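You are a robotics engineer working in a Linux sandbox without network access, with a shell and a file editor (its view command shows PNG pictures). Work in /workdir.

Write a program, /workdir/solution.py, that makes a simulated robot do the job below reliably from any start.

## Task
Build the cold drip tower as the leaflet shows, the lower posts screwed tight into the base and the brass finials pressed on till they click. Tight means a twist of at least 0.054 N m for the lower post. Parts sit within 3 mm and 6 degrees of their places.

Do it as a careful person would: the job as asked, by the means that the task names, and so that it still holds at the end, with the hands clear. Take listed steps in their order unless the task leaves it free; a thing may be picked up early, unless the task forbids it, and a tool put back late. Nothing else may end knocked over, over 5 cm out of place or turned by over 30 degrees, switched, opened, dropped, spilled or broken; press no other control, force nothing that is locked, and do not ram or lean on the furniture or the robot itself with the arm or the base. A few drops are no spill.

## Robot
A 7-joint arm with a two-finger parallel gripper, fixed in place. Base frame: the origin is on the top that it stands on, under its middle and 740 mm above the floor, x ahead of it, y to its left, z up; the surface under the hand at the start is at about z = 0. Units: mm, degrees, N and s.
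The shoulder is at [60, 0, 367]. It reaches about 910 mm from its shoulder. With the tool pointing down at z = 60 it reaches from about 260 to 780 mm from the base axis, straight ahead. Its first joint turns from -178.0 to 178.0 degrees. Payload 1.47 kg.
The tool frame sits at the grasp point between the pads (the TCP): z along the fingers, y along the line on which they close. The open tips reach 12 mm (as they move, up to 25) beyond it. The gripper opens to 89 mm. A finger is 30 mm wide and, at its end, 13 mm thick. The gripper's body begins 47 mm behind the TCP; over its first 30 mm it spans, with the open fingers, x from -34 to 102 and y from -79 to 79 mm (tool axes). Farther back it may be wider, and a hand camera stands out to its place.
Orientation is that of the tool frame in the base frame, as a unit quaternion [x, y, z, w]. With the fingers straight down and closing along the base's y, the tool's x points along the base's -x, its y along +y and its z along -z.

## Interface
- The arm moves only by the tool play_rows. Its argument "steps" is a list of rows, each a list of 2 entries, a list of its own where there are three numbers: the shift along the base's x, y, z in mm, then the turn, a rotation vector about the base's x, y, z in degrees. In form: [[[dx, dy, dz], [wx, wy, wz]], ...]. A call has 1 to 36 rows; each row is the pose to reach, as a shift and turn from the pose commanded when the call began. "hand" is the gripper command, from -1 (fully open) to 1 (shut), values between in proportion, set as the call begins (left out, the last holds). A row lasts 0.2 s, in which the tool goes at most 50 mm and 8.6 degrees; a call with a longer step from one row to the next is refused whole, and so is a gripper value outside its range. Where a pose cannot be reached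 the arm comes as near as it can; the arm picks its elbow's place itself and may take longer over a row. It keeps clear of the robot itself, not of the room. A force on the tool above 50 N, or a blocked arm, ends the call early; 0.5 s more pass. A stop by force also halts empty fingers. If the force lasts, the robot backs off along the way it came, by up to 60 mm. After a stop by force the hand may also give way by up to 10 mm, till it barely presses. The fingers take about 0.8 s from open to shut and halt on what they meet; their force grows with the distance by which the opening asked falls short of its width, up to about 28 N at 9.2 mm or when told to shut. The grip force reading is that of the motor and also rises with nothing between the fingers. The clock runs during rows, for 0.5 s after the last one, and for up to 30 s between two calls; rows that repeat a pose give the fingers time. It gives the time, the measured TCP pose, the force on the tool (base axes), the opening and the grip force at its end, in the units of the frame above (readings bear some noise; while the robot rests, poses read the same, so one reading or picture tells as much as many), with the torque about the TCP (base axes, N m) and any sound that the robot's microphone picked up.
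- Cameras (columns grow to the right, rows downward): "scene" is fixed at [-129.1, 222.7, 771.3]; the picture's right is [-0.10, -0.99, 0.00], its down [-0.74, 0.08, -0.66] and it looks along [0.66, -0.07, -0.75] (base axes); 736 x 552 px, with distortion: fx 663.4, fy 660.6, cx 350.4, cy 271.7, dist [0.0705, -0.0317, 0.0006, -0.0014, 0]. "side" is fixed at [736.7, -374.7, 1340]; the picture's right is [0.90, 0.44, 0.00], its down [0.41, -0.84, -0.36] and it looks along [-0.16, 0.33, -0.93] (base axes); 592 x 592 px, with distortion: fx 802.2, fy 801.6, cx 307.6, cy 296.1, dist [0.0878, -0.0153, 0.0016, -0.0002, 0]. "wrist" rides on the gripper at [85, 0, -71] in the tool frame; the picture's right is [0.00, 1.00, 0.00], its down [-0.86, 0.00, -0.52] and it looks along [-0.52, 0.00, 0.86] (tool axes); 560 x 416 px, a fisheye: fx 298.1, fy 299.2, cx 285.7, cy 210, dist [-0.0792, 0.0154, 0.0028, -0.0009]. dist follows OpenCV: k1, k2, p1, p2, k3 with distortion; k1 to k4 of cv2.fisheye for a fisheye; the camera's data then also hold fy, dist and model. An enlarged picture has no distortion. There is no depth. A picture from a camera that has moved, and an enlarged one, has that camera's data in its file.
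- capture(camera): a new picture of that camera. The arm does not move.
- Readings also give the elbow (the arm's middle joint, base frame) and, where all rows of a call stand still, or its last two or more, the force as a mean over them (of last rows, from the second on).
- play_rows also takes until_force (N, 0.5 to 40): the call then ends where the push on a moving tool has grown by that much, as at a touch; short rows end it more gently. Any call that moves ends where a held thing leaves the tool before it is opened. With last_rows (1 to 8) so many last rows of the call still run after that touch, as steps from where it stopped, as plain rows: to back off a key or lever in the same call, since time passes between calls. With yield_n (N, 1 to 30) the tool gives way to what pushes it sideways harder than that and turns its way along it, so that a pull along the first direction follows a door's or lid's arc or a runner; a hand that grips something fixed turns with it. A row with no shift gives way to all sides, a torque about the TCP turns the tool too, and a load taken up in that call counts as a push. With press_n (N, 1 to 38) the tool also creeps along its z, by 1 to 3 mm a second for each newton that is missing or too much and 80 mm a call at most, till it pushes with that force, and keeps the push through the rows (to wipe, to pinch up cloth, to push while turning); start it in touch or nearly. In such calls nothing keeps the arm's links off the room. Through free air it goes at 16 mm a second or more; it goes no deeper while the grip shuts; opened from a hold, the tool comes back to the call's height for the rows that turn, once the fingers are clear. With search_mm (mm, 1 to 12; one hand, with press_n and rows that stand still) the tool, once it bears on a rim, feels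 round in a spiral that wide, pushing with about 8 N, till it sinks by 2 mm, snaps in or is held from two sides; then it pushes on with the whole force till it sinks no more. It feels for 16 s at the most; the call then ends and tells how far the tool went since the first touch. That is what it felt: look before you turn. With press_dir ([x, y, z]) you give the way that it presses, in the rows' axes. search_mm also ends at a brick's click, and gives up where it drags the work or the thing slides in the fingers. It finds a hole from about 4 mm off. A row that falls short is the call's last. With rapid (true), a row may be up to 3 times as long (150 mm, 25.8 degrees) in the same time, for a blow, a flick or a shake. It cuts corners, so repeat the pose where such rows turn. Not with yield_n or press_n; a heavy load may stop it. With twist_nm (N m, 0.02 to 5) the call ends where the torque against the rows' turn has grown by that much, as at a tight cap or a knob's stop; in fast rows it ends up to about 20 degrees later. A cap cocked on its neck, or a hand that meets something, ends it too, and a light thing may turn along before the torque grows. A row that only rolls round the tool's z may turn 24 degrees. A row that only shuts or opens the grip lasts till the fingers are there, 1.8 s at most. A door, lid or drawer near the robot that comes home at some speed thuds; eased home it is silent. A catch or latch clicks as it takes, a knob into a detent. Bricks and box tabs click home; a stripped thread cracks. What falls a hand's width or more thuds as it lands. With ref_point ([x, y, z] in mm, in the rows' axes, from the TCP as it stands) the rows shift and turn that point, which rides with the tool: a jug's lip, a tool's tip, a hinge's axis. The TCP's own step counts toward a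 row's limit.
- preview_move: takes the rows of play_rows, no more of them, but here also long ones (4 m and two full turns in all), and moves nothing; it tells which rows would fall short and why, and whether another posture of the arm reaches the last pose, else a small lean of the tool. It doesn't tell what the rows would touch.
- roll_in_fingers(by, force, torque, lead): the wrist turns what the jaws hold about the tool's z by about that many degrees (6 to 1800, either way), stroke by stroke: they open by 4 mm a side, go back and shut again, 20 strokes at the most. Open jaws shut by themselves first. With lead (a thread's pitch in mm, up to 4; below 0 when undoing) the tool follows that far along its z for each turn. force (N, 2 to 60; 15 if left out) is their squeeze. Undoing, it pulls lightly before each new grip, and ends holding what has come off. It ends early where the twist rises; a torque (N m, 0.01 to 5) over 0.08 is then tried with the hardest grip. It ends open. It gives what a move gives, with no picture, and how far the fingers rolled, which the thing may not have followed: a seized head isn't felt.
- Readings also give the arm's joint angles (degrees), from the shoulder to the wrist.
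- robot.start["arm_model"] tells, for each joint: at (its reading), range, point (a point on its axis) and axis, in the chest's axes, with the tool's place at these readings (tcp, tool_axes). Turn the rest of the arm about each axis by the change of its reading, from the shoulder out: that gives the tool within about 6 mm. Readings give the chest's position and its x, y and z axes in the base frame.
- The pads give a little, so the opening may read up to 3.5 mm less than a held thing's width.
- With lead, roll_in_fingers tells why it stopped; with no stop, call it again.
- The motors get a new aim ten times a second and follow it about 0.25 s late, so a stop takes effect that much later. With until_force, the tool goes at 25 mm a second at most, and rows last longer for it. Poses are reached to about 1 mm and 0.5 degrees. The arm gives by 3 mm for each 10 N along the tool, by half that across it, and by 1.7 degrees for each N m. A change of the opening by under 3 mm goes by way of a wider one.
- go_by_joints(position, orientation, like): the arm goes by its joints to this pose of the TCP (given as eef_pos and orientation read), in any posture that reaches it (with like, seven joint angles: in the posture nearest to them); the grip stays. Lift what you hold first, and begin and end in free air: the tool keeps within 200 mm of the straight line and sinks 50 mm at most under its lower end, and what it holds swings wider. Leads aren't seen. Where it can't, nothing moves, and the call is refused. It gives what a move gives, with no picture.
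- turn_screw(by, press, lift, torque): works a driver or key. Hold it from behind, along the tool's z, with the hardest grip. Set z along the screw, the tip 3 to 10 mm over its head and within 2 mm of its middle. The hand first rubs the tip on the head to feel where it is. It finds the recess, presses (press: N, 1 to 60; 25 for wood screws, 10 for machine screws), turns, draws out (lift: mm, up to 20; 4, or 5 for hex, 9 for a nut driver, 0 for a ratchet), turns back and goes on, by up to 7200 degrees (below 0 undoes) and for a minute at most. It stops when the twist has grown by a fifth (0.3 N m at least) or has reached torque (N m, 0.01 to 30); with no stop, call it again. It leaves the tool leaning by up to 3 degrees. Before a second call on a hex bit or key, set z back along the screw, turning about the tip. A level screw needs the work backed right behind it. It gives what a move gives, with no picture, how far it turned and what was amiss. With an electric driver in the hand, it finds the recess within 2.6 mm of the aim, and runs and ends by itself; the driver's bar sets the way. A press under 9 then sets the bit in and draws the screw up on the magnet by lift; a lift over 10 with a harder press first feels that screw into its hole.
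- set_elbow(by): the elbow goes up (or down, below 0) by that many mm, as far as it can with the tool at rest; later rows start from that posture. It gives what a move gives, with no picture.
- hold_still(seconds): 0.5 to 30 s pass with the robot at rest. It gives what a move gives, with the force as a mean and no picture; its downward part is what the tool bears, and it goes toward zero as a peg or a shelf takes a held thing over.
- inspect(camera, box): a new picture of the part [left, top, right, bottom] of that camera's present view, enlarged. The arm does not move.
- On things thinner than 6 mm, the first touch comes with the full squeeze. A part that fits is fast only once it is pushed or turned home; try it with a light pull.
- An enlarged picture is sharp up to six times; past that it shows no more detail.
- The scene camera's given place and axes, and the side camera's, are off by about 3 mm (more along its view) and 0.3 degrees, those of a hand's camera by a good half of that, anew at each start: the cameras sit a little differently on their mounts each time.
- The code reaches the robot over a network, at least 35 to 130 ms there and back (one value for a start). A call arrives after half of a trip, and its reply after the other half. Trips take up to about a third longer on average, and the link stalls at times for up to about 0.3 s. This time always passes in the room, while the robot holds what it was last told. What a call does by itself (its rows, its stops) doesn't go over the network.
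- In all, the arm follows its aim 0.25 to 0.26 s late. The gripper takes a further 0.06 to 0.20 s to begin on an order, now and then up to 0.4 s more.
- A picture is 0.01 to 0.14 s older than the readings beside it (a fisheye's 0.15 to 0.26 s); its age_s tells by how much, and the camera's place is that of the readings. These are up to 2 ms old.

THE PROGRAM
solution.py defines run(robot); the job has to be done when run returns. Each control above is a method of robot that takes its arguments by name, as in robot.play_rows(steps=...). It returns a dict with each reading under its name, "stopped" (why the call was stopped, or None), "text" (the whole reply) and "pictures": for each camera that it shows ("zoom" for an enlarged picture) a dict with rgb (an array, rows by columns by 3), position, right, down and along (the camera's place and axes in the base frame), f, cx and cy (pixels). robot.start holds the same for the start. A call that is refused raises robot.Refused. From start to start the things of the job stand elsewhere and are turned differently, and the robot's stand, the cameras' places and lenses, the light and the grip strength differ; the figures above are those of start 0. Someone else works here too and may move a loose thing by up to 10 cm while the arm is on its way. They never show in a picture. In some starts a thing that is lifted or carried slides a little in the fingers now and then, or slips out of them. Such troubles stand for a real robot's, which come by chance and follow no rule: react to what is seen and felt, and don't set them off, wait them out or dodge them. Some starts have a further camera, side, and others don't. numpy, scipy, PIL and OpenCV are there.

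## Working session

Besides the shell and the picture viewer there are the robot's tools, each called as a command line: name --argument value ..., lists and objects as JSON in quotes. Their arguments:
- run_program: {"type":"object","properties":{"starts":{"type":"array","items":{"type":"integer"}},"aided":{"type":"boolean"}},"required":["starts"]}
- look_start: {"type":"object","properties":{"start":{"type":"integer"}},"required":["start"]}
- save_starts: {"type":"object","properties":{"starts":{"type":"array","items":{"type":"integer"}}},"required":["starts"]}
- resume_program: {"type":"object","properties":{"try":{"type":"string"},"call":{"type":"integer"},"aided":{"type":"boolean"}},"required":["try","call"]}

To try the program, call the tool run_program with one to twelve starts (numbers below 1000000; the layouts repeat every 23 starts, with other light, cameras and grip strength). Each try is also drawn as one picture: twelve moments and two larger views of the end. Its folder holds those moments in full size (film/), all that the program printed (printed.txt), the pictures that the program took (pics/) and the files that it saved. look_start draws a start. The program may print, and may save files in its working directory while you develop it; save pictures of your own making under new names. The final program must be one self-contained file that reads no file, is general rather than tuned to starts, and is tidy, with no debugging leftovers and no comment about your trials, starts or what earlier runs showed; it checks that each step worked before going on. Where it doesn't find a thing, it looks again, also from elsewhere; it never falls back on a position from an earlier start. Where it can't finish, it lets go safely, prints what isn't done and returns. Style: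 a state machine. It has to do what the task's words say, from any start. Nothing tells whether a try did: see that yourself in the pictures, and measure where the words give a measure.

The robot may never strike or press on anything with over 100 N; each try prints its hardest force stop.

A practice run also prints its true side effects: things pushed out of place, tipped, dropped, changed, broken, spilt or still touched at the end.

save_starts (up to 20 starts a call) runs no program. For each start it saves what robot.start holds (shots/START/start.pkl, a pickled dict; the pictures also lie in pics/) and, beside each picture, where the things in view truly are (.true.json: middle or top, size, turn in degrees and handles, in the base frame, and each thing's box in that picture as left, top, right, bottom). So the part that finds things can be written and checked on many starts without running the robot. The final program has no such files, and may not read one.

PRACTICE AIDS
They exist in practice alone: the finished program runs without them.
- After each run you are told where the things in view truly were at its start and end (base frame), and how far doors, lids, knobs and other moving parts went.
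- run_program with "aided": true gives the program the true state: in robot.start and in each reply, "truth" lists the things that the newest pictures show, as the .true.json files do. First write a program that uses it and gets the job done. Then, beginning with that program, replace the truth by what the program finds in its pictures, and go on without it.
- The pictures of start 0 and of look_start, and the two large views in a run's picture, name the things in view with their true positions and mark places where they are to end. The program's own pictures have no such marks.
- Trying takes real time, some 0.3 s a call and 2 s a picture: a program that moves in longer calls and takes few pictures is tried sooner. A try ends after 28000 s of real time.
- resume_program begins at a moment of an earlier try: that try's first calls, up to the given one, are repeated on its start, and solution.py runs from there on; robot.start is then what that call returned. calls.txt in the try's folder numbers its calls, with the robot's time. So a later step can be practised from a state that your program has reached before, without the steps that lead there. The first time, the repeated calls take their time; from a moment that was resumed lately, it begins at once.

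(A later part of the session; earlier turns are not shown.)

```bash
cd /workdir; cat src/3_planning.py
```

```text
# ------------------------------------------------------------------------------------------------
# Planning
# ------------------------------------------------------------------------------------------------

FINGER_GAP, ARM_GAP, TRAVEL_GAP = 1.2, 14, 20  # least clearances
SLACK = 0.3  # a gain in cost that is not worth searching for
YAWS = turn(Z, np.arange(0, 360, 15))

# hold is the part's pose in the tool frame; lean is the angle between the tool and the part's axis.
Grip = namedtuple("Grip", "hold width opening lean cost")
Stance = namedtuple("Stance", "cost tool posture")
Leg = namedtuple("Leg", "stance by_rows")
# The tool comes to the part from the stance hover, and last of all from the offset back.
Transfer = namedtuple("Transfer", "cost body grip hold back hover")


def first(options):
    return next(filter(None, options), None)


def cheapest(options):
    return min(options, key=lambda option: option.cost, default=None)


def shelf_grips(shape):
    """One finger, or a corner of it, goes into the middle hole and the other on the rim."""
    bore = shape.outline[0, 0]
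    for dip, lean in itertools.product((7, 5.5), (0, -45, 45) if shape is WIDE else (-45, 45)):
        inner = np.sqrt(bore ** 2 - (dip if lean else 15) ** 2)
        width, corner = shape.radius - inner, -15 * np.sign(lean)
        for side in (1, -1):
            tool = (shift([0, side * (inner + width / 2), shape.height - dip]) @ turn(Y, 180 + lean)
                    @ shift([-corner, 0, -fingertip(width)]))
            yield Grip(inv(tool), width, width + (12 if lean else 18), lean, abs(lean) / 30 + 7 - dip)


def round_grips(shape):
    """The pads lie on both sides of one of the spans, and the tool leans in the plane between them."""
    for rank, (low, high) in enumerate(shape.grips):
        line = np.linspace(low, high, 40)[:, None] * Z
        width = 2 * max(shape.outline[i:i + 2, 0].max() for i, _ in shape.bands
                        if shape.outline[i, 1] < high - 1 and shape.outline[i + 1, 1] > low)
        tip, body = fingertip(width), [Body(shape, np.eye(4))]
        for lean, height, depth, aside in itertools.product(
                range(-165, 181, 15), np.linspace(low + 2.5, high - 2.5, 3 + (high - low) // 25),
                (3, 7, 14), (0, -9, 9)):
            tool = shift(height * Z) @ turn(Y, 180 + lean) @ shift([-aside, 0, depth - tip])
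            on_pad = transform(inv(tool), line) - (tip - 19) * Z
            touch = (high - low) * np.mean((np.abs(on_pad[:, 0]) < 14) & (np.abs(on_pad[:, 2]) < 18.5))
            if touch > 4.5 and clearance(carried(tool, hand_balls(width + 3)), body) > 1:
                cost = (2 * rank + (lean / 90) ** 2 + abs(aside) / 18 + 3 * max(0, 1 - touch / 24) ** 2
                        + 2 * abs(np.sin(np.radians(lean))) / depth)
                yield Grip(inv(tool), width, width + 13, lean, cost)


@cache
def grips_for(shape, exact):
    """The grips, the best first. A post is set exactly only if the camera sees its foot from the side."""
    grips = shelf_grips(shape) if len(shape.holes) else round_grips(shape)
    return sorted((grip for grip in grips if grip.lean >= -15 or not (exact and shape in POSTS)),
                  key=lambda grip: grip.cost)


def posture_cost(postures):
    """Low where the elbow is up and no joint is near its end."""
    spare = np.minimum(postures - JOINT_LOW, JOINT_HIGH - postures) / [25, 25, 25, 7, 25, 25, 30]
    return np.sum((postures[..., [2, 4, 6]] / [70, 110, 200]) ** 2, -1) + 2 * np.sum((1 - spare).clip(0) ** 2, -1)


def tool_costs(tools, balls, obstacles, gap=FINGER_GAP):
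    """A first rating of tool poses, by the gripper alone: infinite where it cannot be."""
    along, offset = tools[..., :3, 2], tools[..., :3, 3] - SHOULDER
    wrist = offset - HAND[2] * along
    span = np.hypot(np.sum(wrist * along, -1), norm(np.cross(wrist, along), axis=-1) + HAND[0])
    lean = angle_between(along, -Z)
    costs, possible = np.full(lean.shape, np.inf), (span < 632) & (lean < 92)
    gaps = clearance(carried(tools[possible], balls), obstacles) - gap
    costs[possible] = np.where(gaps > 0, 2 * np.exp(-np.maximum(gaps, 0) / 2.5), np.inf)
    return costs + (lean / 60) ** 2 + 2 * ramp(span, 590, 632) ** 2


def crowding(gaps):
    """The cost of bringing the arm that near to things: it touches them sooner than it seems to."""
    return 24 * ramp(-gaps, -NEAR, -ARM_GAP) ** 3


def stances_for(tool, obstacles, near, pull=1):
    """The few best postures that reach the pose with the arm clear of the obstacles."""
    postures = postures_for(tool)
    if not len(postures):
        return []
    gaps = clearance(arm_balls(postures), obstacles)
    costs = posture_cost(postures) + pull * norm(postures - near, axis=1) / 200 + crowding(gaps)
    return [Stance(costs[i], tool, postures[i]) for i in np.argsort(costs) if gaps[i] >= ARM_GAP][:4]


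def stance_after(stance, goal, obstacles):
    """The stance that the arm comes to when rows lead it straight to the goal, if it stays clear."""
    postures = follow(stance.posture, goal)
    if postures is None:
        return None
    gaps = clearance(arm_balls(postures), obstacles)
    cost = stance.cost + crowding(gaps.min()) - crowding(gaps[0])
    return Stance(cost, goal, postures[-1]) if gaps.min() > min(ARM_GAP, gaps[0]) - 2 else None


def way_out(stance, balls, obstacles, directions, length, gap=FINGER_GAP / 2):
    """The stance that far along the direction which keeps the balls clearest, if any keeps that gap."""
    tools = shift(unit(directions)[:, None] * np.linspace(0, length, 8)[1:, None]) @ stance.tool
    gaps = clearance(carried(tools, balls), obstacles)
    order = np.argsort(0.5 * np.arange(len(tools)) - np.minimum(gaps, 3).sum(1))
    return first(stance_after(stance, tools[i, -1], obstacles) for i in order if gaps[i].min() > gap)


def retreat(stance, opening, obstacles, gap=FINGER_GAP / 2):
    """Two stances that take the open fingers off a part and on to where the camera sees it, or None."""
    back, balls = -stance.tool[:3, 2], hand_balls(opening)
    near = way_out(stance, balls, obstacles, [back, Z, back + Z], 30, gap)
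    homeward = unit(SHOULDER - stance.tool[:3, 3])
    far = near and way_out(near, balls, obstacles, [back, back + Z, Z, Z + homeward], 70, gap)
    return far and (near, far)


def best_put(body, hold, width, places, obstacles, near, gap):
    """The best stance that sets the held body at one of the places and leaves the fingers that gap."""
    tools, found = places @ inv(hold), []
    costs = tool_costs(tools, hand_balls(width + 8), obstacles, gap)
    for i in np.argsort(costs)[:24]:
        if costs[i] == np.inf or found and costs[i] + SLACK > cheapest(found).cost:
            break
        for stance in stances_for(tools[i], obstacles, near):
            above = stance_after(stance, shift(55 * Z) @ tools[i], obstacles)
            way = above and retreat(stance, width + 8, obstacles + [Body(body.shape, places[i])], gap - 0.6)
            if way:
                found.append(stance._replace(cost=max(above.cost, way[1].cost) + costs[i]))
                break
    return cheapest(found)


def pick_options(body, grips, places, scene):
    """Ways to grip the body that leave the gripper room at one of the places, the best first.

    They cost more where something would stand between the camera and the body, and where they
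    are like one that has been tried.
    """
    obstacles, queue, order = scene.obstacles(body), [], itertools.count()
    for grip in grips:
        while queue and queue[0][0] < 2 * grip.cost:
            yield heapq.heappop(queue)
        tools = body.pose @ YAWS @ inv(grip.hold)
        holds = inv(tools) @ body.pose if len(body.shape.holes) else grip.hold[None]
        puts = tool_costs(places @ inv(holds)[:, None], hand_balls(grip.width + 8), obstacles).min(1)
        if puts.min() < np.inf:
            costs = grip.cost + tool_costs(tools, hand_balls(grip.opening), obstacles)
            sight = np.linspace(CAMERA - 30 * Z, Body(body.shape, grip.hold).centre, 14)[:-3]
            costs += 2 * (clearance(carried(tools, np.c_[sight, [6] * len(sight)]), obstacles) < 0)
            for other in scene.tried:
                costs += 1.5 * (norm(tools[:, :3] - other[:3], axis=1) < [0.6, 0.6, 0.6, 25]).all(1)
            for cost, tool, hold, put in zip(costs, tools, itertools.cycle(holds), itertools.cycle(puts)):
                if cost + put < np.inf:
                    heapq.heappush(queue, (cost + put, next(order), cost, grip, tool, hold))
    yield from sorted(queue)


def plan_transfer(body, places, scene, posture, exact):
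    """The best way to pick the body up and set it at one of the places, if there is one."""
    obstacles, found, tried = scene.obstacles(body), [], Counter()
    for bound, _, cost, grip, tool, hold in pick_options(body, grips_for(body.shape, exact), places, scene):
        if len(found) >= 30 or found and bound + 2 * SLACK > cheapest(found).cost:
            break
        attitude = tuple(np.round(tool[:3, :3].ravel(), 2))
        tried[attitude] += 1
        if tried[attitude] > 2 or sum(plan.grip.lean == grip.lean for plan in found) >= 10:
            continue
        picks = stances_for(tool, obstacles, posture, 0.2)
        way = first(retreat(pick, grip.opening, obstacles + [body]) for pick in picks)
        put = way and best_put(body, hold, grip.width, places, obstacles, way[0].posture, FINGER_GAP)
        if put:
            near, hover = way
            found.append(Transfer(cost + hover.cost + put.cost, body, grip, inv(tool) @ body.pose,
                                  near.tool[:3, 3] - tool[:3, 3], hover))
    return cheapest(found)


def plan_screwing(post, obstacles, posture):
    """A stance straight over the standing post, 60 mm short of gripping it."""
    tools = post.pose @ shift(155 * Z) @ YAWS @ turn(Y, 180)
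    return cheapest([stance for tool in tools for stance in stances_for(tool, obstacles, posture)])


def turned_places(shape, pose):
    """The places that differ from the pose only in how the part is turned about its axis."""
    return pose @ (YAWS[::8] if len(shape.holes) else YAWS)


def spare_places(body, scene, lying):
    """Places for the body on the clearest spot of the board: upright, or else on its side."""
    shape, obstacles = body.shape, scene.obstacles(body)
    spots = lattice(*[np.arange(low + shape.size, high - shape.size, 10) for low, high in BOARD.T[:2]], [0])
    spots = transform(scene.base.pose, spots.reshape(-1, 3))
    floor = [thing for thing in obstacles if thing not in (scene.table, scene.board)]
    room = sum(clearance(np.c_[spots + 15 * Z, np.full(len(spots), radius)][:, None], floor) * weight
               for radius, weight in ((shape.size - 20, 3), (shape.size + 20, 1)))
    spot = spots[np.argmax(room - np.abs(norm(spots[:, :2], axis=1) - 520) / 6)]
    bearing = np.degrees(np.arctan2(spot[1], spot[0]))
    places = []
    for lean, heading in [(shape.resting_lean, bearing + h) for h in range(90, 271, 45)] if lying else [(0, 0)]:
        rest = posed(shape, spot, transform(turn(Z, heading) @ turn(Y, lean), Z)).pose
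        rest[2, 3] += spot[2] - transform(rest, shape.circles)[..., 2].min()
        places.append(rest @ YAWS)
    return np.concatenate(places)


def plan_view(eye, target, camera, obstacles, posture, upright):
    """A few stances with the hand's camera near that eye and the target a little above its middle.

    With upright, the wrist turns as far as is needed for the fingers to point down.
    """
    tools, extras = [], []
    inward = unit([-eye[0], -eye[1], 0] if norm(eye[:2]) > 450 else [eye[0], eye[1], 0])
    for up, pull in itertools.product((0, 60, -50, 130), (0, 60, 130)):
        moved = eye + up * Z + pull * inward
        tools.append(frame(moved, target - moved) @ YAWS @ turn(X, -10) @ inv(camera))
        extras.append(np.hypot(up, pull) / 25)
    tools = np.array(tools)
    costs = tool_costs(tools, hand_balls(FULL_OPENING), obstacles, TRAVEL_GAP) + np.array(extras)[:, None]
    costs += upright * (angle_between(tools[..., :3, 2], -Z) / 15) ** 2
    tools, costs, found = tools.reshape(-1, 4, 4), costs.ravel(), []
    for i in np.argsort(costs)[:80]:
        if costs[i] == np.inf or found and costs[i] > cheapest(found).cost + 1:
            break
        found += [stance._replace(cost=stance.cost + costs[i]) for stance in stances_for(tools[i], obstacles, posture)]
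    for _ in range(3):
        best = cheapest(found)
        found = [stance for stance in found if np.abs(stance.posture - best.posture).max() > 45]
        yield best


def plain_routes(ends, obstacles, laden):
    """The straight route, and then ever higher ones that go up, across and down."""
    yield [Leg(ends[1], laden)]
    heights = [end.tool[2, 3] for end in ends]
    for level in np.arange(max(heights), 440, 35):
        raised = [stance_after(end, shift((level - height) * Z) @ end.tool, obstacles)
                  for end, height in zip(ends, heights) if level > height]
        if all(raised):
            yield [Leg(stance, laden) for stance in raised + ends[1:]]


def waypoints(ends, obstacles):
    """Stances above and beside the two ends of a route, and its middle."""
    middle = (ends[0].posture + ends[1].posture) / 2
    for end in (*ends, Stance(0, link_poses(middle)[-1], middle)):
        outward = unit(end.tool[:3, 3] * [1, 1, 0])
        inward, sideways = 0.4 * (480 - end.tool[:3, 3] @ outward) * outward, np.cross(Z, outward)
        offsets = [up * Z + aside for up in (40, 100, 170, 250, 340) for aside in (0 * Z, inward, -140 * sideways)]
        offsets += [up * Z + aside for up in (20, 120) for aside in 50 * circle(6)]
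        for offset in offsets:
            if end.tool[2, 3] + offset[2] < 480:
                yield from stances_for(shift(offset) @ end.tool, obstacles, end.posture, 10)[:1]


def plan_route(posture, goal, balls, obstacles, laden):
    """Legs from the posture to the goal, or None. A load goes by rows wherever it can."""
    def gaps_at(postures):
        """The places of the tool, and the clearances of the arm and of the hand."""
        tools = link_poses(postures)[-1]
        arm, hand = arm_balls(postures) + [0, 0, 0, ARM_GAP - 3], carried(tools, balls)
        return tools[..., :3, 3], np.stack([clearance(arm, obstacles), clearance(hand, obstacles)], -1)

    def try_leg(start, leg):
        """The posture after the leg, and a cost for how much closer than is safe it comes to things."""
        if leg.by_rows:
            tool = link_poses(start)[-1]
            samples = [twisted(tool, share * twist(tool, leg.stance.tool)) for share in np.linspace(0.15, 0.85, 6)]
            blocked = clearance(carried(np.array(samples), balls), obstacles).min() < 0
            postures = None if blocked else follow(start, leg.stance.tool)
        else:
            postures = np.linspace(start, leg.stance.posture, 3 + int(np.abs(leg.stance.posture - start).max()))
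        if postures is None or gaps_at(postures[2:-1:9])[1].min(initial=NEAR) < 0:
            return start, np.inf
        points, gaps = gaps_at(postures)
        way = np.r_[0, np.cumsum(norm(np.diff(points, axis=0), axis=1))][:, None]
        eased_off = np.minimum(gaps[0] + 0.15 * way, gaps[-1] + 0.15 * (way[-1] - way)) - 1.5
        bow = norm(points - np.linspace(points[0], points[-1], len(points)), axis=1).max()
        sag = points[[0, -1], 2].min() - points[:, 2].min()
        if np.any(gaps < np.minimum(eased_off, 4 if leg.by_rows else 10)) or bow > 170 or sag > 35:
            return start, np.inf
        risk = np.max(np.minimum(eased_off, TRAVEL_GAP) - gaps, initial=0) / (3 if leg.by_rows else 1.5)
        return postures[-1], risk + max(0, posture_cost(postures[-1]) - posture_cost(leg.stance.posture) - 0.5)

    ends = [Stance(0, link_poses(posture)[-1], posture), goal]
    for legs in plain_routes(ends, obstacles, laden):
        at, cost = posture, 0
        for leg in legs:
            at, cost = try_leg(at, leg) if cost < SLACK else (at, cost)
        if cost < SLACK:
            return legs
    nodes = ends + [node for node in waypoints(ends, obstacles) if gaps_at(node.posture)[1].min() > 6]
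    postures = np.array([node.posture for node in nodes])
    points, gaps = gaps_at(postures)
    costs = norm(points[:, None] - points, axis=2) / 200 + np.abs(postures[:, None] - postures).max(2) / 120
    queue, reached, order = [(0, 0, 0, True, 0, posture, [])], set(), itertools.count(1)
    while queue:
        bound, _, cost, checked, node, at, legs = heapq.heappop(queue)
        if node in reached or cost == np.inf:
            continue
        if not checked:
            at, extra = try_leg(at, legs[-1])
            heapq.heappush(queue, (bound + extra, next(order), cost + extra, True, node, at, legs))
        elif node == 1:
            return legs
        else:
            reached.add(node)
            for i, by_rows in itertools.product(set(range(len(nodes))) - reached, (False, True)):
                so_far = (cost + costs[node, i] + 0.5 + (i > 1) * max(0, TRAVEL_GAP - gaps[i].min()) / 4
                          + (by_rows != laden) * (6 if laden else 1))
                heapq.heappush(queue, (so_far + 1.5 * costs[i, 1], next(order), so_far, False, i, at,
                                       legs + [Leg(nodes[i], by_rows)]))
    return None
```

```bash
cd /workdir; cat src/1_geometry.py
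```

```text
"""Builds the cold drip tower of the leaflet.

The file has four sections: geometry, vision, planning and the state machine that does the job.
Lengths are in mm and angles in degrees. A pose is a 4 x 4 matrix in the robot's base frame.
"""
import heapq
import itertools
import re
from collections import Counter, namedtuple
from functools import cache, cached_property

import cv2
import numpy as np
from numpy.linalg import inv, norm
from scipy import fft, ndimage
from scipy.spatial.transform import Rotation

# ------------------------------------------------------------------------------------------------
# Geometry
# ------------------------------------------------------------------------------------------------

X, Y, Z = np.eye(3)


def unit(vectors):
    vectors = np.asarray(vectors, float)
    return vectors / (norm(vectors, axis=-1, keepdims=True) + 1e-12)


def shift(offset):
    offset = np.asarray(offset, float)
    pose = np.tile(np.eye(4), offset.shape[:-1] + (1, 1))
    pose[..., :3, 3] = offset
    return pose


def turn(axis, degrees):
    angle = np.radians(degrees)[..., None, None]
    x, y, z = unit(axis)
    cross = np.array([[0, -z, y], [z, 0, -x], [-y, x, 0]])
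    pose = shift(np.zeros(angle.shape[:-2] + (3,)))
    pose[..., :3, :3] += np.sin(angle) * cross + (1 - np.cos(angle)) * cross @ cross
    return pose


def frame(origin, axis, across=Y):
    """The pose at origin whose z is axis and whose y is as near to across as may be."""
    pose, z = shift(origin), unit(axis)
    x = unit(np.cross(across, z))
    pose[:3, :3] = np.column_stack([x, np.cross(z, x), z])
    return pose


def transform(pose, points):
    return np.asarray(points, float) @ np.swapaxes(pose[..., :3, :3], -1, -2) + (
        pose[:3, 3] if pose.ndim == 2 else pose[..., None, :3, 3])


def twist(start, goal):
    """The shift and the rotation vector that lead from one pose to another."""
    rotation = cv2.Rodrigues(goal[:3, :3] @ start[:3, :3].T)[0].ravel()
    return np.r_[goal[:3, 3] - start[:3, 3], np.degrees(rotation)]


def twisted(pose, change):
    result = shift(pose[:3, 3] + change[:3])
    result[:3, :3] = cv2.Rodrigues(np.radians(change[3:]))[0] @ pose[:3, :3]
    return result


def angle_between(a, b):
    return np.degrees(np.arccos(np.clip(np.sum(unit(a) * unit(b), -1), -1, 1)))


def circle(count):
    angles = np.linspace(0, 2 * np.pi, count, endpoint=False)
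    return np.column_stack([np.cos(angles), np.sin(angles), np.zeros(count)])


def lattice(*axes):
    return np.stack(np.meshgrid(*axes, indexing="ij"), -1).astype(float)


BRASS, WALNUT, GLASS, PALE = range(4)
NEAR = 40.0  # clearances beyond this are not told apart


class Shape:
    """A thing that is round about its z axis, given by its outline of (radius, height) corners.

    brass lists the spans of height that are of brass. rings lists further circles that show on
    it, as (x, y, height, radius). grips lists the spans of height that the fingers may hold.
    """

    def __init__(self, name, material, outline, brass=(), rings=(), grips=()):
        self.name, self.material, self.brass, self.rings, self.grips = name, material, brass, rings, grips
        self.outline = np.array(outline, float)
        self.sides = np.diff(self.outline, axis=0)
        self.normals = unit(self.sides[:, ::-1] * [1, -1])
        self.radius, self.height = self.outline.max(0)
        self.size = np.hypot(self.radius, self.height / 2)
        self.circles = self.outline[:, :1, None] * circle(20) + self.outline[:, 1:, None] * Z
        self.holes = np.array([ring[:3] for ring in rings if ring[0] or ring[1]])
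        self.bands = [(i, BRASS if any(a <= low < b for a, b in brass) else material)
                      for i, low in enumerate(self.outline[:-1, 1]) if self.sides[i, 1] > 0]
        self.materials = sorted({material for _, material in self.bands})

    @cached_property
    def distances(self):
        """The signed distance to the outline, by half millimetres of radius and height."""
        grid = lattice(np.arange(0, self.radius + NEAR, 0.5), np.arange(-NEAR, self.height + NEAR, 0.5))
        distance, inside = np.full(grid.shape[:2], np.inf), np.zeros(grid.shape[:2], bool)
        for corner, side in zip(self.outline, self.sides):
            offset = grid - corner
            along = np.clip(offset @ side / (side @ side), 0, 1)
            distance = np.minimum(distance, norm(offset - along[..., None] * side, axis=-1))
            if side[1]:
                level = (offset[..., 1] + 1e-3) / side[1]
                inside ^= (level >= 0) & (level < 1) & (offset[..., 0] < level * side[0])
        return np.where(inside, -distance, distance)

    @cached_property
    def skin(self):
        """Points all over the outside, as balls of no radius."""
        points = []
        for i, _ in self.bands:
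            count = 2 + int(norm(self.sides[i]) / 12)
            for radius, height in np.linspace(self.outline[i], self.outline[i + 1], count):
                points.append(circle(6 + int(radius / 2)) * radius + height * Z)
        points = np.concatenate(points)
        points = points[np.unique(np.round(points / 2.5), axis=0, return_index=True)[1]]
        return np.c_[points, np.zeros(len(points))]

    @cached_property
    def resting_lean(self):
        """The angle from upright at which the shape lies on its side."""
        leans = np.arange(50, 131)
        ups = np.column_stack([-np.sin(np.radians(leans)), np.cos(np.radians(leans))])
        return leans[np.argmax(np.min(ups @ (self.outline - [0, self.height / 2]).T, 1))]

    def distance(self, points):
        cell = 2 * np.array([np.hypot(points[:, 0], points[:, 1]), points[:, 2] + NEAR])
        inner = np.clip(np.rint(cell), 0, np.array(self.distances.shape)[:, None] - 1).astype(int)
        distance = self.distances[inner[0], inner[1]] + np.abs(cell - inner).max(0) / 2
        inside = np.flatnonzero(distance < 0)
        if len(self.holes) and len(inside):
            from_holes = norm(points[inside, None, :2] - self.holes[:, :2], axis=2).min(1)
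            distance[inside] = np.maximum(distance[inside], 4.5 - from_holes)
        return distance

    def hides(self, points, eye):
        """Which of the points this shape hides from the eye."""
        ray = eye - points
        rise = np.where(np.abs(ray[:, 2:]) < 1e-4, 1e-4, ray[:, 2:])
        first, span = (self.outline[:-1, 1] - points[:, 2:]) / rise, self.sides[:, 1] / rise
        x, y = points[:, :1] + first * ray[:, :1], points[:, 1:2] + first * ray[:, 1:2]
        dx, dy = span * ray[:, :1], span * ray[:, 1:2]
        r, dr = self.outline[:-1, 0], self.sides[:, 0]
        a, b, c = dx * dx + dy * dy - dr * dr + 1e-12, x * dx + y * dy - r * dr, x * x + y * y - r * r
        square = b * b - a * c
        roots = (-b + np.multiply.outer([1, -1], np.sqrt(np.maximum(square, 0)))) / a
        way = first + roots * span
        return ((square > 0) & (roots >= 0) & (roots <= 1) & (way > 0) & (way < 1)).any((0, 2))

    def contour(self, eye, gap):
        """Points, gap apart, on the edges that the eye sees, and the edges' directions there."""
        reach, bearing = np.hypot(eye[0], eye[1]) + 1e-9, np.arctan2(eye[1], eye[0])
        found = []
        for (r, h), before, after in zip(self.outline[1:-1], self.normals, self.normals[1:]):
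            out = circle(max(10, int(2 * np.pi * r / gap)))
            if before @ after > 0.8:
                sight = np.column_stack([out @ eye - r, np.full(len(out), eye[2] - h)])
                out = out[(sight @ before) * (sight @ after) < 0]
            normal = unit(before + after)
            found.append((out * r + h * Z, np.cross(Z, out), out * normal[0] + normal[1] * Z))
        for (r, h), (dr, dh), (nr, nh) in zip(self.outline, self.sides, self.normals):
            if dh == 0 or (dh < 0 and self.material != GLASS):
                continue
            cosine = (nr * r - nh * (eye[2] - h)) / (nr * reach)
            count = max(1, int(np.hypot(dr, dh) / gap))
            share = (np.arange(count)[:, None] + 0.5) / count
            for side in (1, -1) if abs(cosine) < 1 else ():
                angle = bearing + side * np.arccos(cosine)
                out = np.tile([np.cos(angle), np.sin(angle), 0], (count, 1))
                found.append(((r + share * dr) * out + (h + share * dh) * Z,
                              unit(dr * out + dh * Z), nr * out + nh * Z))
        for x, y, h, r in self.rings:
            out = circle(max(10, int(2 * np.pi * r / gap)))
            found.append((out * r + [x, y, h], np.cross(Z, out), 0 * out + Z if x or y else out))
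        points, directions, normals = map(np.concatenate, zip(*found))
        if self.material == GLASS:
            return points, directions
        seen = ~self.hides(points + 0.12 * normals, eye)
        return points[seen], directions[seen]


class Block:
    """A box with rounded corners, about the origin."""

    def __init__(self, half, rounding=0.0):
        self.half, self.rounding = np.array(half, float), rounding
        self.height, self.size = 0.0, norm(half) + rounding

    def distance(self, points):
        beyond = np.abs(points) - self.half
        return norm(np.maximum(beyond, 0), axis=1) + np.minimum(beyond.max(1), 0) - self.rounding


class Body:
    """A shape at a pose, with the views in which it was seen there."""

    def __init__(self, shape, pose, views=()):
        self.shape, self.pose, self.views = shape, pose, list(views)

    @property
    def axis(self):
        return self.pose[:3, 2]

    @property
    def centre(self):
        return self.pose[:3, 3] + self.axis * self.shape.height / 2

    @property
    def skin(self):
        return carried(self.pose, self.shape.skin)

    def local(self, points):
        return (points - self.pose[:3, 3]) @ self.pose[:3, :3]


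def posed(shape, centre, axis):
    """A body with that centre and axis, and with its y axis level."""
    across = np.cross(Z, axis)
    origin = centre - unit(axis) * shape.height / 2
    return Body(shape, frame(origin, axis, across if norm(across) > 1e-6 else Y))


def clearance(balls, bodies):
    """The least gap between each set of balls (x, y, z, radius) and the bodies."""
    flat = balls.reshape(-1, 4)
    points, radii = flat[:, :3], flat[:, 3]
    gaps = np.full(len(flat), NEAR)
    squares = np.einsum("ij,ij->i", points, points)
    centres, sizes = np.array([body.centre for body in bodies]), [body.shape.size for body in bodies]
    reach = radii.max(initial=0) + NEAR
    beyond = centres - centres.clip(points.min(0, initial=np.inf), points.max(0, initial=-np.inf))
    for i in np.flatnonzero(norm(beyond, axis=1) < np.add(sizes, reach)):
        body, centre = bodies[i], centres[i]
        apart = squares - 2 * (points @ centre) + centre @ centre
        near = np.flatnonzero(apart < (radii + body.shape.size + NEAR) ** 2)
        if len(near):
            distance = body.shape.distance(body.local(points[near]))
            gaps[near] = np.minimum(gaps[near], distance - radii[near])
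    return gaps.reshape(balls.shape[:-1]).min(-1)


def carried(poses, balls):
    """The balls (x, y, z, radius) as they lie when their frame is at each of the poses."""
    centres = transform(poses, balls[:, :3])
    return np.concatenate([centres, np.broadcast_to(balls[:, 3:], centres.shape[:-1] + (1,))], -1)


# The kit's parts.

CORNERS = 58 * circle(12)[[3, 7, 11]]  # where the posts stand, from the tower's axis


def corner_rings(height, radius):
    return [(x, y, height, radius) for x, y, _ in CORNERS]


BASE = Shape("base", WALNUT, [(0, 0), (75.7, 0), (75.7, 20), (29, 20), (29, 11), (0, 11)],
             rings=corner_rings(20, 4.3) + corner_rings(20, 6.3) + [(0, 0, 11.3, 75.7)])
CARAFE = Shape("carafe", GLASS, [
    (0, 0), (26, 0), (28, 2), (28, 44), (21, 58), (21, 62), (23, 68), (21, 68), (19, 62), (19, 58),
    (26, 44), (26, 4), (0, 4)], grips=[(10, 44)])
LOWER = Shape("lower post", WALNUT, [
    (0, 0), (4, 0), (4, 11), (7.5, 11), (7.5, 99), (4, 99), (4, 121.7), (2.7, 123), (0, 123)],
    brass=[(0, 11), (99, 123)], grips=[(45, 99)])
WIDE = Shape("wide shelf", WALNUT, [(23.8, 0), (71, 0), (71, 8), (23.8, 8), (23.8, 0)],
             rings=corner_rings(8, 4.75))
GROUNDS = Shape("grounds glass", GLASS, [
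    (2, 0), (5, 0), (5, 6), (21.5, 6), (23, 7.5), (23, 30), (27, 30), (27, 63.3), (24.6, 63.3),
    (24.6, 34), (20.6, 34), (20.6, 9.5), (2, 9.5), (2, 0)], grips=[(32, 63)])
FILTER = Shape("filter", PALE, [
    (0, 0), (18.3, 0), (19.5, 1.2), (19.5, 4.7), (2, 4.7), (2, 32), (6, 32), (6, 42.5), (4.5, 44),
    (0, 44)], grips=[(32, 43)])
SPREADER = Shape("spreader", PALE, [
    (0, 0), (22.5, 0), (24, 1.5), (24, 6), (27, 6), (27, 8.8), (10, 8.8), (10, 21), (7, 21), (7, 9),
    (0, 9)], grips=[(10, 21)])
UPPER = Shape("upper post", WALNUT, [
    (0, 0), (7.5, 0), (7.5, 18), (7.5, 80), (4, 80), (4, 98.8), (2.8, 100), (0, 100)],
    brass=[(0, 18), (80, 100)], rings=[(0, 0, 18, 7.5)], grips=[(30, 80)])
NARROW = Shape("narrow shelf", WALNUT, [(12.7, 0), (71, 0), (71, 8), (12.7, 8), (12.7, 0)],
               rings=corner_rings(8, 4.75))
FINIAL = Shape("finial", BRASS, [
    (0, 0), (8, 0), (8, 11), (8.85, 13.3), (9.1, 15.3), (8.65, 18.1), (7.35, 20.65), (5.35, 22.65),
    (2.8, 23.95), (0, 24.4)], grips=[(5, 19)])
VALVE = Shape("valve", BRASS, [
    (0, 0), (2, 0), (3, 1), (3, 10), (10, 10), (12, 12), (12, 30.3), (17, 30.3), (17, 44.6), (16, 46),
    (11.6, 46), (10.4, 45), (10.4, 32), (0, 32)], grips=[(32, 45), (13, 29)])
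WATER = Shape("water glass", GLASS, [
    (7, 0), (10, 0), (10, 16), (29, 34), (29, 86), (26.7, 86), (26.7, 35), (7, 17), (7, 0)],
    rings=[(0, 0, height, 29) for height in (46, 60, 74)], grips=[(36, 86)])
LID = Shape("lid", WALNUT, [
    (0, 0), (24.7, 0), (26.2, 1.5), (26.2, 7.5), (29, 7.5), (29, 12), (27.5, 13.5), (8, 13.5),
    (8, 27.2), (6.2, 29), (0, 29)], brass=[(13.5, 29)], grips=[(15, 28)])

POSTS = (LOWER, UPPER)
STEADY = (CARAFE, WIDE, FILTER, SPREADER, UPPER, NARROW, FINIAL, LID)  # may be stood on the board

# The leaflet's steps. A part's foot ends at offset from the foot of the part that it sits on: that
# of an earlier step, or the base (None). It goes in by entry on its way there, and is let go when
# short of it by short: a lower post has still to be screwed in, and the filter is out of reach.
Step = namedtuple("Step", "shape support offset entry short", defaults=[0])
STEPS = [
    Step(CARAFE, None, 11 * Z, 9),
    *[Step(LOWER, None, corner + 9 * Z, 11, 4) for corner in CORNERS],
    Step(WIDE, None, 108 * Z, 24),
    Step(GROUNDS, 4, -22 * Z, 30),
    Step(FILTER, 5, 9.5 * Z, 54, 18),
    Step(SPREADER, 5, 57.3 * Z, 6),
    *[Step(UPPER, 1 + i, 107 * Z, 16) for i in range(3)],
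    Step(NARROW, None, 196 * Z, 20),
    *[Step(FINIAL, 8 + i, 88 * Z, 12) for i in range(3)],
    Step(VALVE, 11, -22 * Z, 30),
    Step(WATER, 15, 32 * Z, 14),
    Step(LID, 16, 78.5 * Z, 7.5),
]


def nominal_foot(index):
    return 0 * Z if index is None else STEPS[index].offset + nominal_foot(STEPS[index].support)


# The kit's board and the room about it, from the foot of the base: x along the board, y to the wall.

BOARD = np.array([[-377, -96, -12], [382, 219, 0]])
TABLE = np.array([[-650, -133, -52], [540, 564, -12]])
WALL = np.array([[-900, 564, -52], [900, 700, 900]])
WALL_SHELF = np.array([[-600, 224, 653], [540, 564, 690]])
SHELF_OFFSETS = [(-290, -10), (290, -10)]
HOLDERS = [(-150, 62, 17, 12, 8), (150, 62, 15.5, 10.5, 15), (145, -32.5, 17.5, 12.6, 31),
           *[(x, 172, 9, 5, 13) for x in (-135, -85, -35)],
           *[(x, 172, 4, 0, 14) for x in (35, 85, 135)]]  # x, y, outer and inner radius, height
RAILS = [[(x + side - 4, y - 36, 0), (x + side + 4, y + 50, 14)] for x, y in SHELF_OFFSETS for side in (-38, 38)]
UNSEEN_FRONT = np.array([[-400, -133, -12], [540, 564, 135]])  # kept clear of till it has been seen
UNSEEN_BACK = np.array([[-500, 430, -12], [150, 564, 240]])
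WORK_SPACE = np.array([[-400, -140, -10], [440, 330, 110]])
LEAFLET_WIDTH, LEAFLET_HEIGHT, LEAFLET_LEAN = 425, 310, 30


def box(pose, corners):
    low, high = np.array(corners, float)
    return Body(Block((high - low) / 2), pose @ shift((high + low) / 2))


def holder(pose, x, y, outer, inner, height, material=WALNUT):
    outline = [(inner, 0), (outer, 0), (outer, height), (inner, height), (inner, 0)]
    return Body(Shape("holder", material, outline), pose @ shift([x, y, 0]))


# The robot.

SHOULDER = np.array([60.0, 0, 367])
UPPER_ARM, FOREARM, HAND = np.array([[52.5, 0, 293], [-77.5, 0, 342.5], [-76, 0, 246.8]])
JOINTS = [(SHOULDER, Z), (0 * Z, Y), (0 * Z, Z), (UPPER_ARM, Y), (FOREARM, Z), (0 * Z, Y), (HAND, Z)]
JOINT_LOW = np.array([-170, -60, -170, 30, -170, -60, -170])
JOINT_HIGH = np.array([170, 112, 170, 180, 170, 170, 170])
JOINT_STEP = 13  # the most that a joint should turn for a short step of the tool
ARM_BALLS = {
    2: [(-52, 0, 183, 52), (17, 45, 233, 48), (52, 45, 293, 50), (52, 0, 293, 52)],
    3: [(0, -60, 0, 50), (-40, -58, 50, 45), (-70, -20, 105, 45), (-77, 0, 160, 45),
        (-77, -65, 75, 14), (-77, 0, 85, 40)],
    4: [(0, 0, -150, 46), (0, -30, -105, 44), (0, -50, -55, 42), (0, -48, 0, 44)],
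    5: [(0, 0, 0, 42), (0, 35, 0, 42), (-40, 30, -5, 42), (-34, 8, 38, 42), (-76, 0, -5, 45), (-76, 0, 65, 42)]}
HAND_BALLS = [(0, 0, -252, 45), (0, 0, -212, 45), (0, 0, -172, 45), (0, 0, -135, 45), (0, 0, -73, 27),
              (92, 0, -83, 28), (62, 0, -108, 20), (-36, 0, -92, 28), (-36, 0, -120, 28)]
SIDE_BALLS = [(0, 18, -105, 36), (0, 22, -73, 27), (0, 66, -53, 8), (0, 71, -73, 10), (0, 57, -86, 11),
              *[(x * side, y, z, radius) for side in (1, -1)
                for x, y, z, radius in ((16, 40, -54, 9), (16, 14, -55, 9), (14, 36, -80, 13))]]
STAND = [box(np.eye(4), [(-133, -132, 70), (143, 213, 102)]), holder(np.eye(4), 0, 0, 118, 0, 70),
         Body(Block((0, 0, 130), 68), shift([60, 0, 200])),
         Body(Block((0, 0, 450), 32), shift([-103, 163, 500]))]
CAMERA = np.array([85, 0, -71])
FULL_OPENING = 88.9


def fingertip(opening):
    """How far the fingers reach beyond the TCP."""
    return np.sqrt(55 ** 2 - (opening / 2 - 8.985) ** 2) - 30.04


def finger_corners(opening, side):
    tip = fingertip(opening)
    return lattice([-15, 15], side * (opening / 2 + np.array([0, 13])), [tip, tip - 45]).reshape(-1, 3)


def hand_balls(opening):
    """Balls that fill the gripper and its camera, in the tool frame."""
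    half, tip = opening / 2, fingertip(opening)
    balls = [(x, half + 6.5, tip - back, 6.5) for x in (-8.5, 0, 8.5) for back in (6.5, 16, 26, 36)]
    balls += [(x, half + out, tip - back, 0) for x in (-15, 0, 15) for out in (0, 13) for back in (0, 12)
              if x or not back]
    balls += [(x, half + 10, tip - 47, 8) for x in (-5, 5)] + [(0, half + 24, tip - 62, 9)] + SIDE_BALLS
    return np.r_[balls, np.array(balls) * [1, -1, 1, 1], HAND_BALLS]


def link_poses(postures):
    """The poses of the seven links for each posture; the last is the tool's."""
    angles, pose, poses = np.asarray(postures, float) + [0, 0, 0, 0, 0, 0, 180], np.eye(4), []
    for i, (offset, axis) in enumerate(JOINTS):
        pose = pose @ shift(offset) @ turn(axis, angles[..., i])
        poses.append(pose)
    return poses


def arm_balls(postures):
    poses = link_poses(postures)
    return np.concatenate([carried(poses[i], np.array(balls, float)) for i, balls in ARM_BALLS.items()], -2)


def postures_for(tool):
    """Postures that reach the pose, one or two for each of many angles of the last joint."""
    q7 = np.repeat(np.radians(np.arange(-165, 166, 5)), 2)
    branch = np.tile([1, -1], len(q7) // 2)
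    along = tool[:3, 2]
    out = np.cos(q7)[:, None] * tool[:3, 0] - np.sin(q7)[:, None] * tool[:3, 1]
    wrist = tool[:3, 3] - HAND[2] * along + HAND[0] * out - SHOULDER
    span, line = norm(wrist, axis=1), unit(wrist)
    a, b = norm(UPPER_ARM), norm(FOREARM)
    skew_a, skew_b = np.arctan2(*UPPER_ARM[::2]), np.arctan2(*FOREARM[::2])
    ahead, aside = line @ along, np.sum(line * out, 1)
    with np.errstate(invalid="ignore"):
        q4 = np.arccos((span ** 2 - a * a - b * b) / (2 * a * b)) + skew_a - skew_b
        slant = np.arccos((span ** 2 + b * b - a * a) / (2 * span * b)) - skew_b
        q6 = np.arctan2(aside, ahead) + branch * np.arccos(np.cos(slant) / np.hypot(ahead, aside))
    q6 = (q6 + 2) % (2 * np.pi) - 2
    z4 = np.cos(q6)[:, None] * along + np.sin(q6)[:, None] * out
    y4 = np.cross(line, z4) / np.sin(slant)[:, None]
    x4, y6 = np.cross(y4, z4), np.cross(out, along)
    q5 = np.arctan2(-np.sum(y6 * x4, 1), np.sum(y6 * y4, 1))
    z3 = np.cos(q4)[:, None] * z4 - np.sin(q4)[:, None] * x4
    sign = np.where(np.sum(np.cross(Z, z3) * y4, 1) >= 0, 1, -1)
    q2 = sign * np.arccos(np.clip(z3[:, 2], -1, 1))
    q1 = np.arctan2(sign * z3[:, 1], sign * z3[:, 0])
    y2 = np.column_stack([-np.sin(q1), np.cos(q1), 0 * q1])
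    q3 = np.arctan2(-np.sum(y4 * np.cross(y2, z3), 1), np.sum(y4 * y2, 1))
    postures = np.degrees(np.column_stack([q1, q2, q3, q4, q5, q6, q7]))
    facing = np.abs(q1 - np.arctan2(wrist[:, 1], wrist[:, 0])) < np.pi / 2
    return postures[facing & in_range(postures, 4)]


def in_range(postures, spare=0):
    """Whether the joints are within their ends, and the forearm's bulge clear of the shoulder."""
    fold = postures[..., 3] + 12 * np.sin(np.radians(postures[..., 4])).clip(0)
    return np.all((postures > JOINT_LOW + spare) & (postures < JOINT_HIGH - spare), -1) & (fold < 179 - spare)


def follow(posture, goal):
    """The postures that the arm passes when rows lead it straight to the goal, or None if they cannot."""
    start = link_poses(posture)[-1]
    change, postures = twist(start, goal), [posture]
    for share in np.linspace(0, 1, 2 + int(max(norm(change[:3]) / 20, norm(change[3:]) / 5)))[1:]:
        for _ in range(6):
            links = np.array(link_poses(posture))
            error = twist(links[-1], twisted(start, share * change))
            if norm(error) < 0.5:
                break
            axes = np.array([link[:3, :3] @ axis for link, (_, axis) in zip(links, JOINTS)])
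            sweeps = np.radians(np.cross(axes, links[-1, :3, 3] - links[:, :3, 3]))
            posture = posture + np.linalg.lstsq(np.c_[sweeps, axes].T, error, rcond=None)[0]
        if norm(error) >= 0.5 or not in_range(posture) or np.abs(posture - postures[-1]).max() > JOINT_STEP:
            return None
        postures.extend(np.linspace(postures[-1], posture, 4)[1:])
    return np.array(postures)
```

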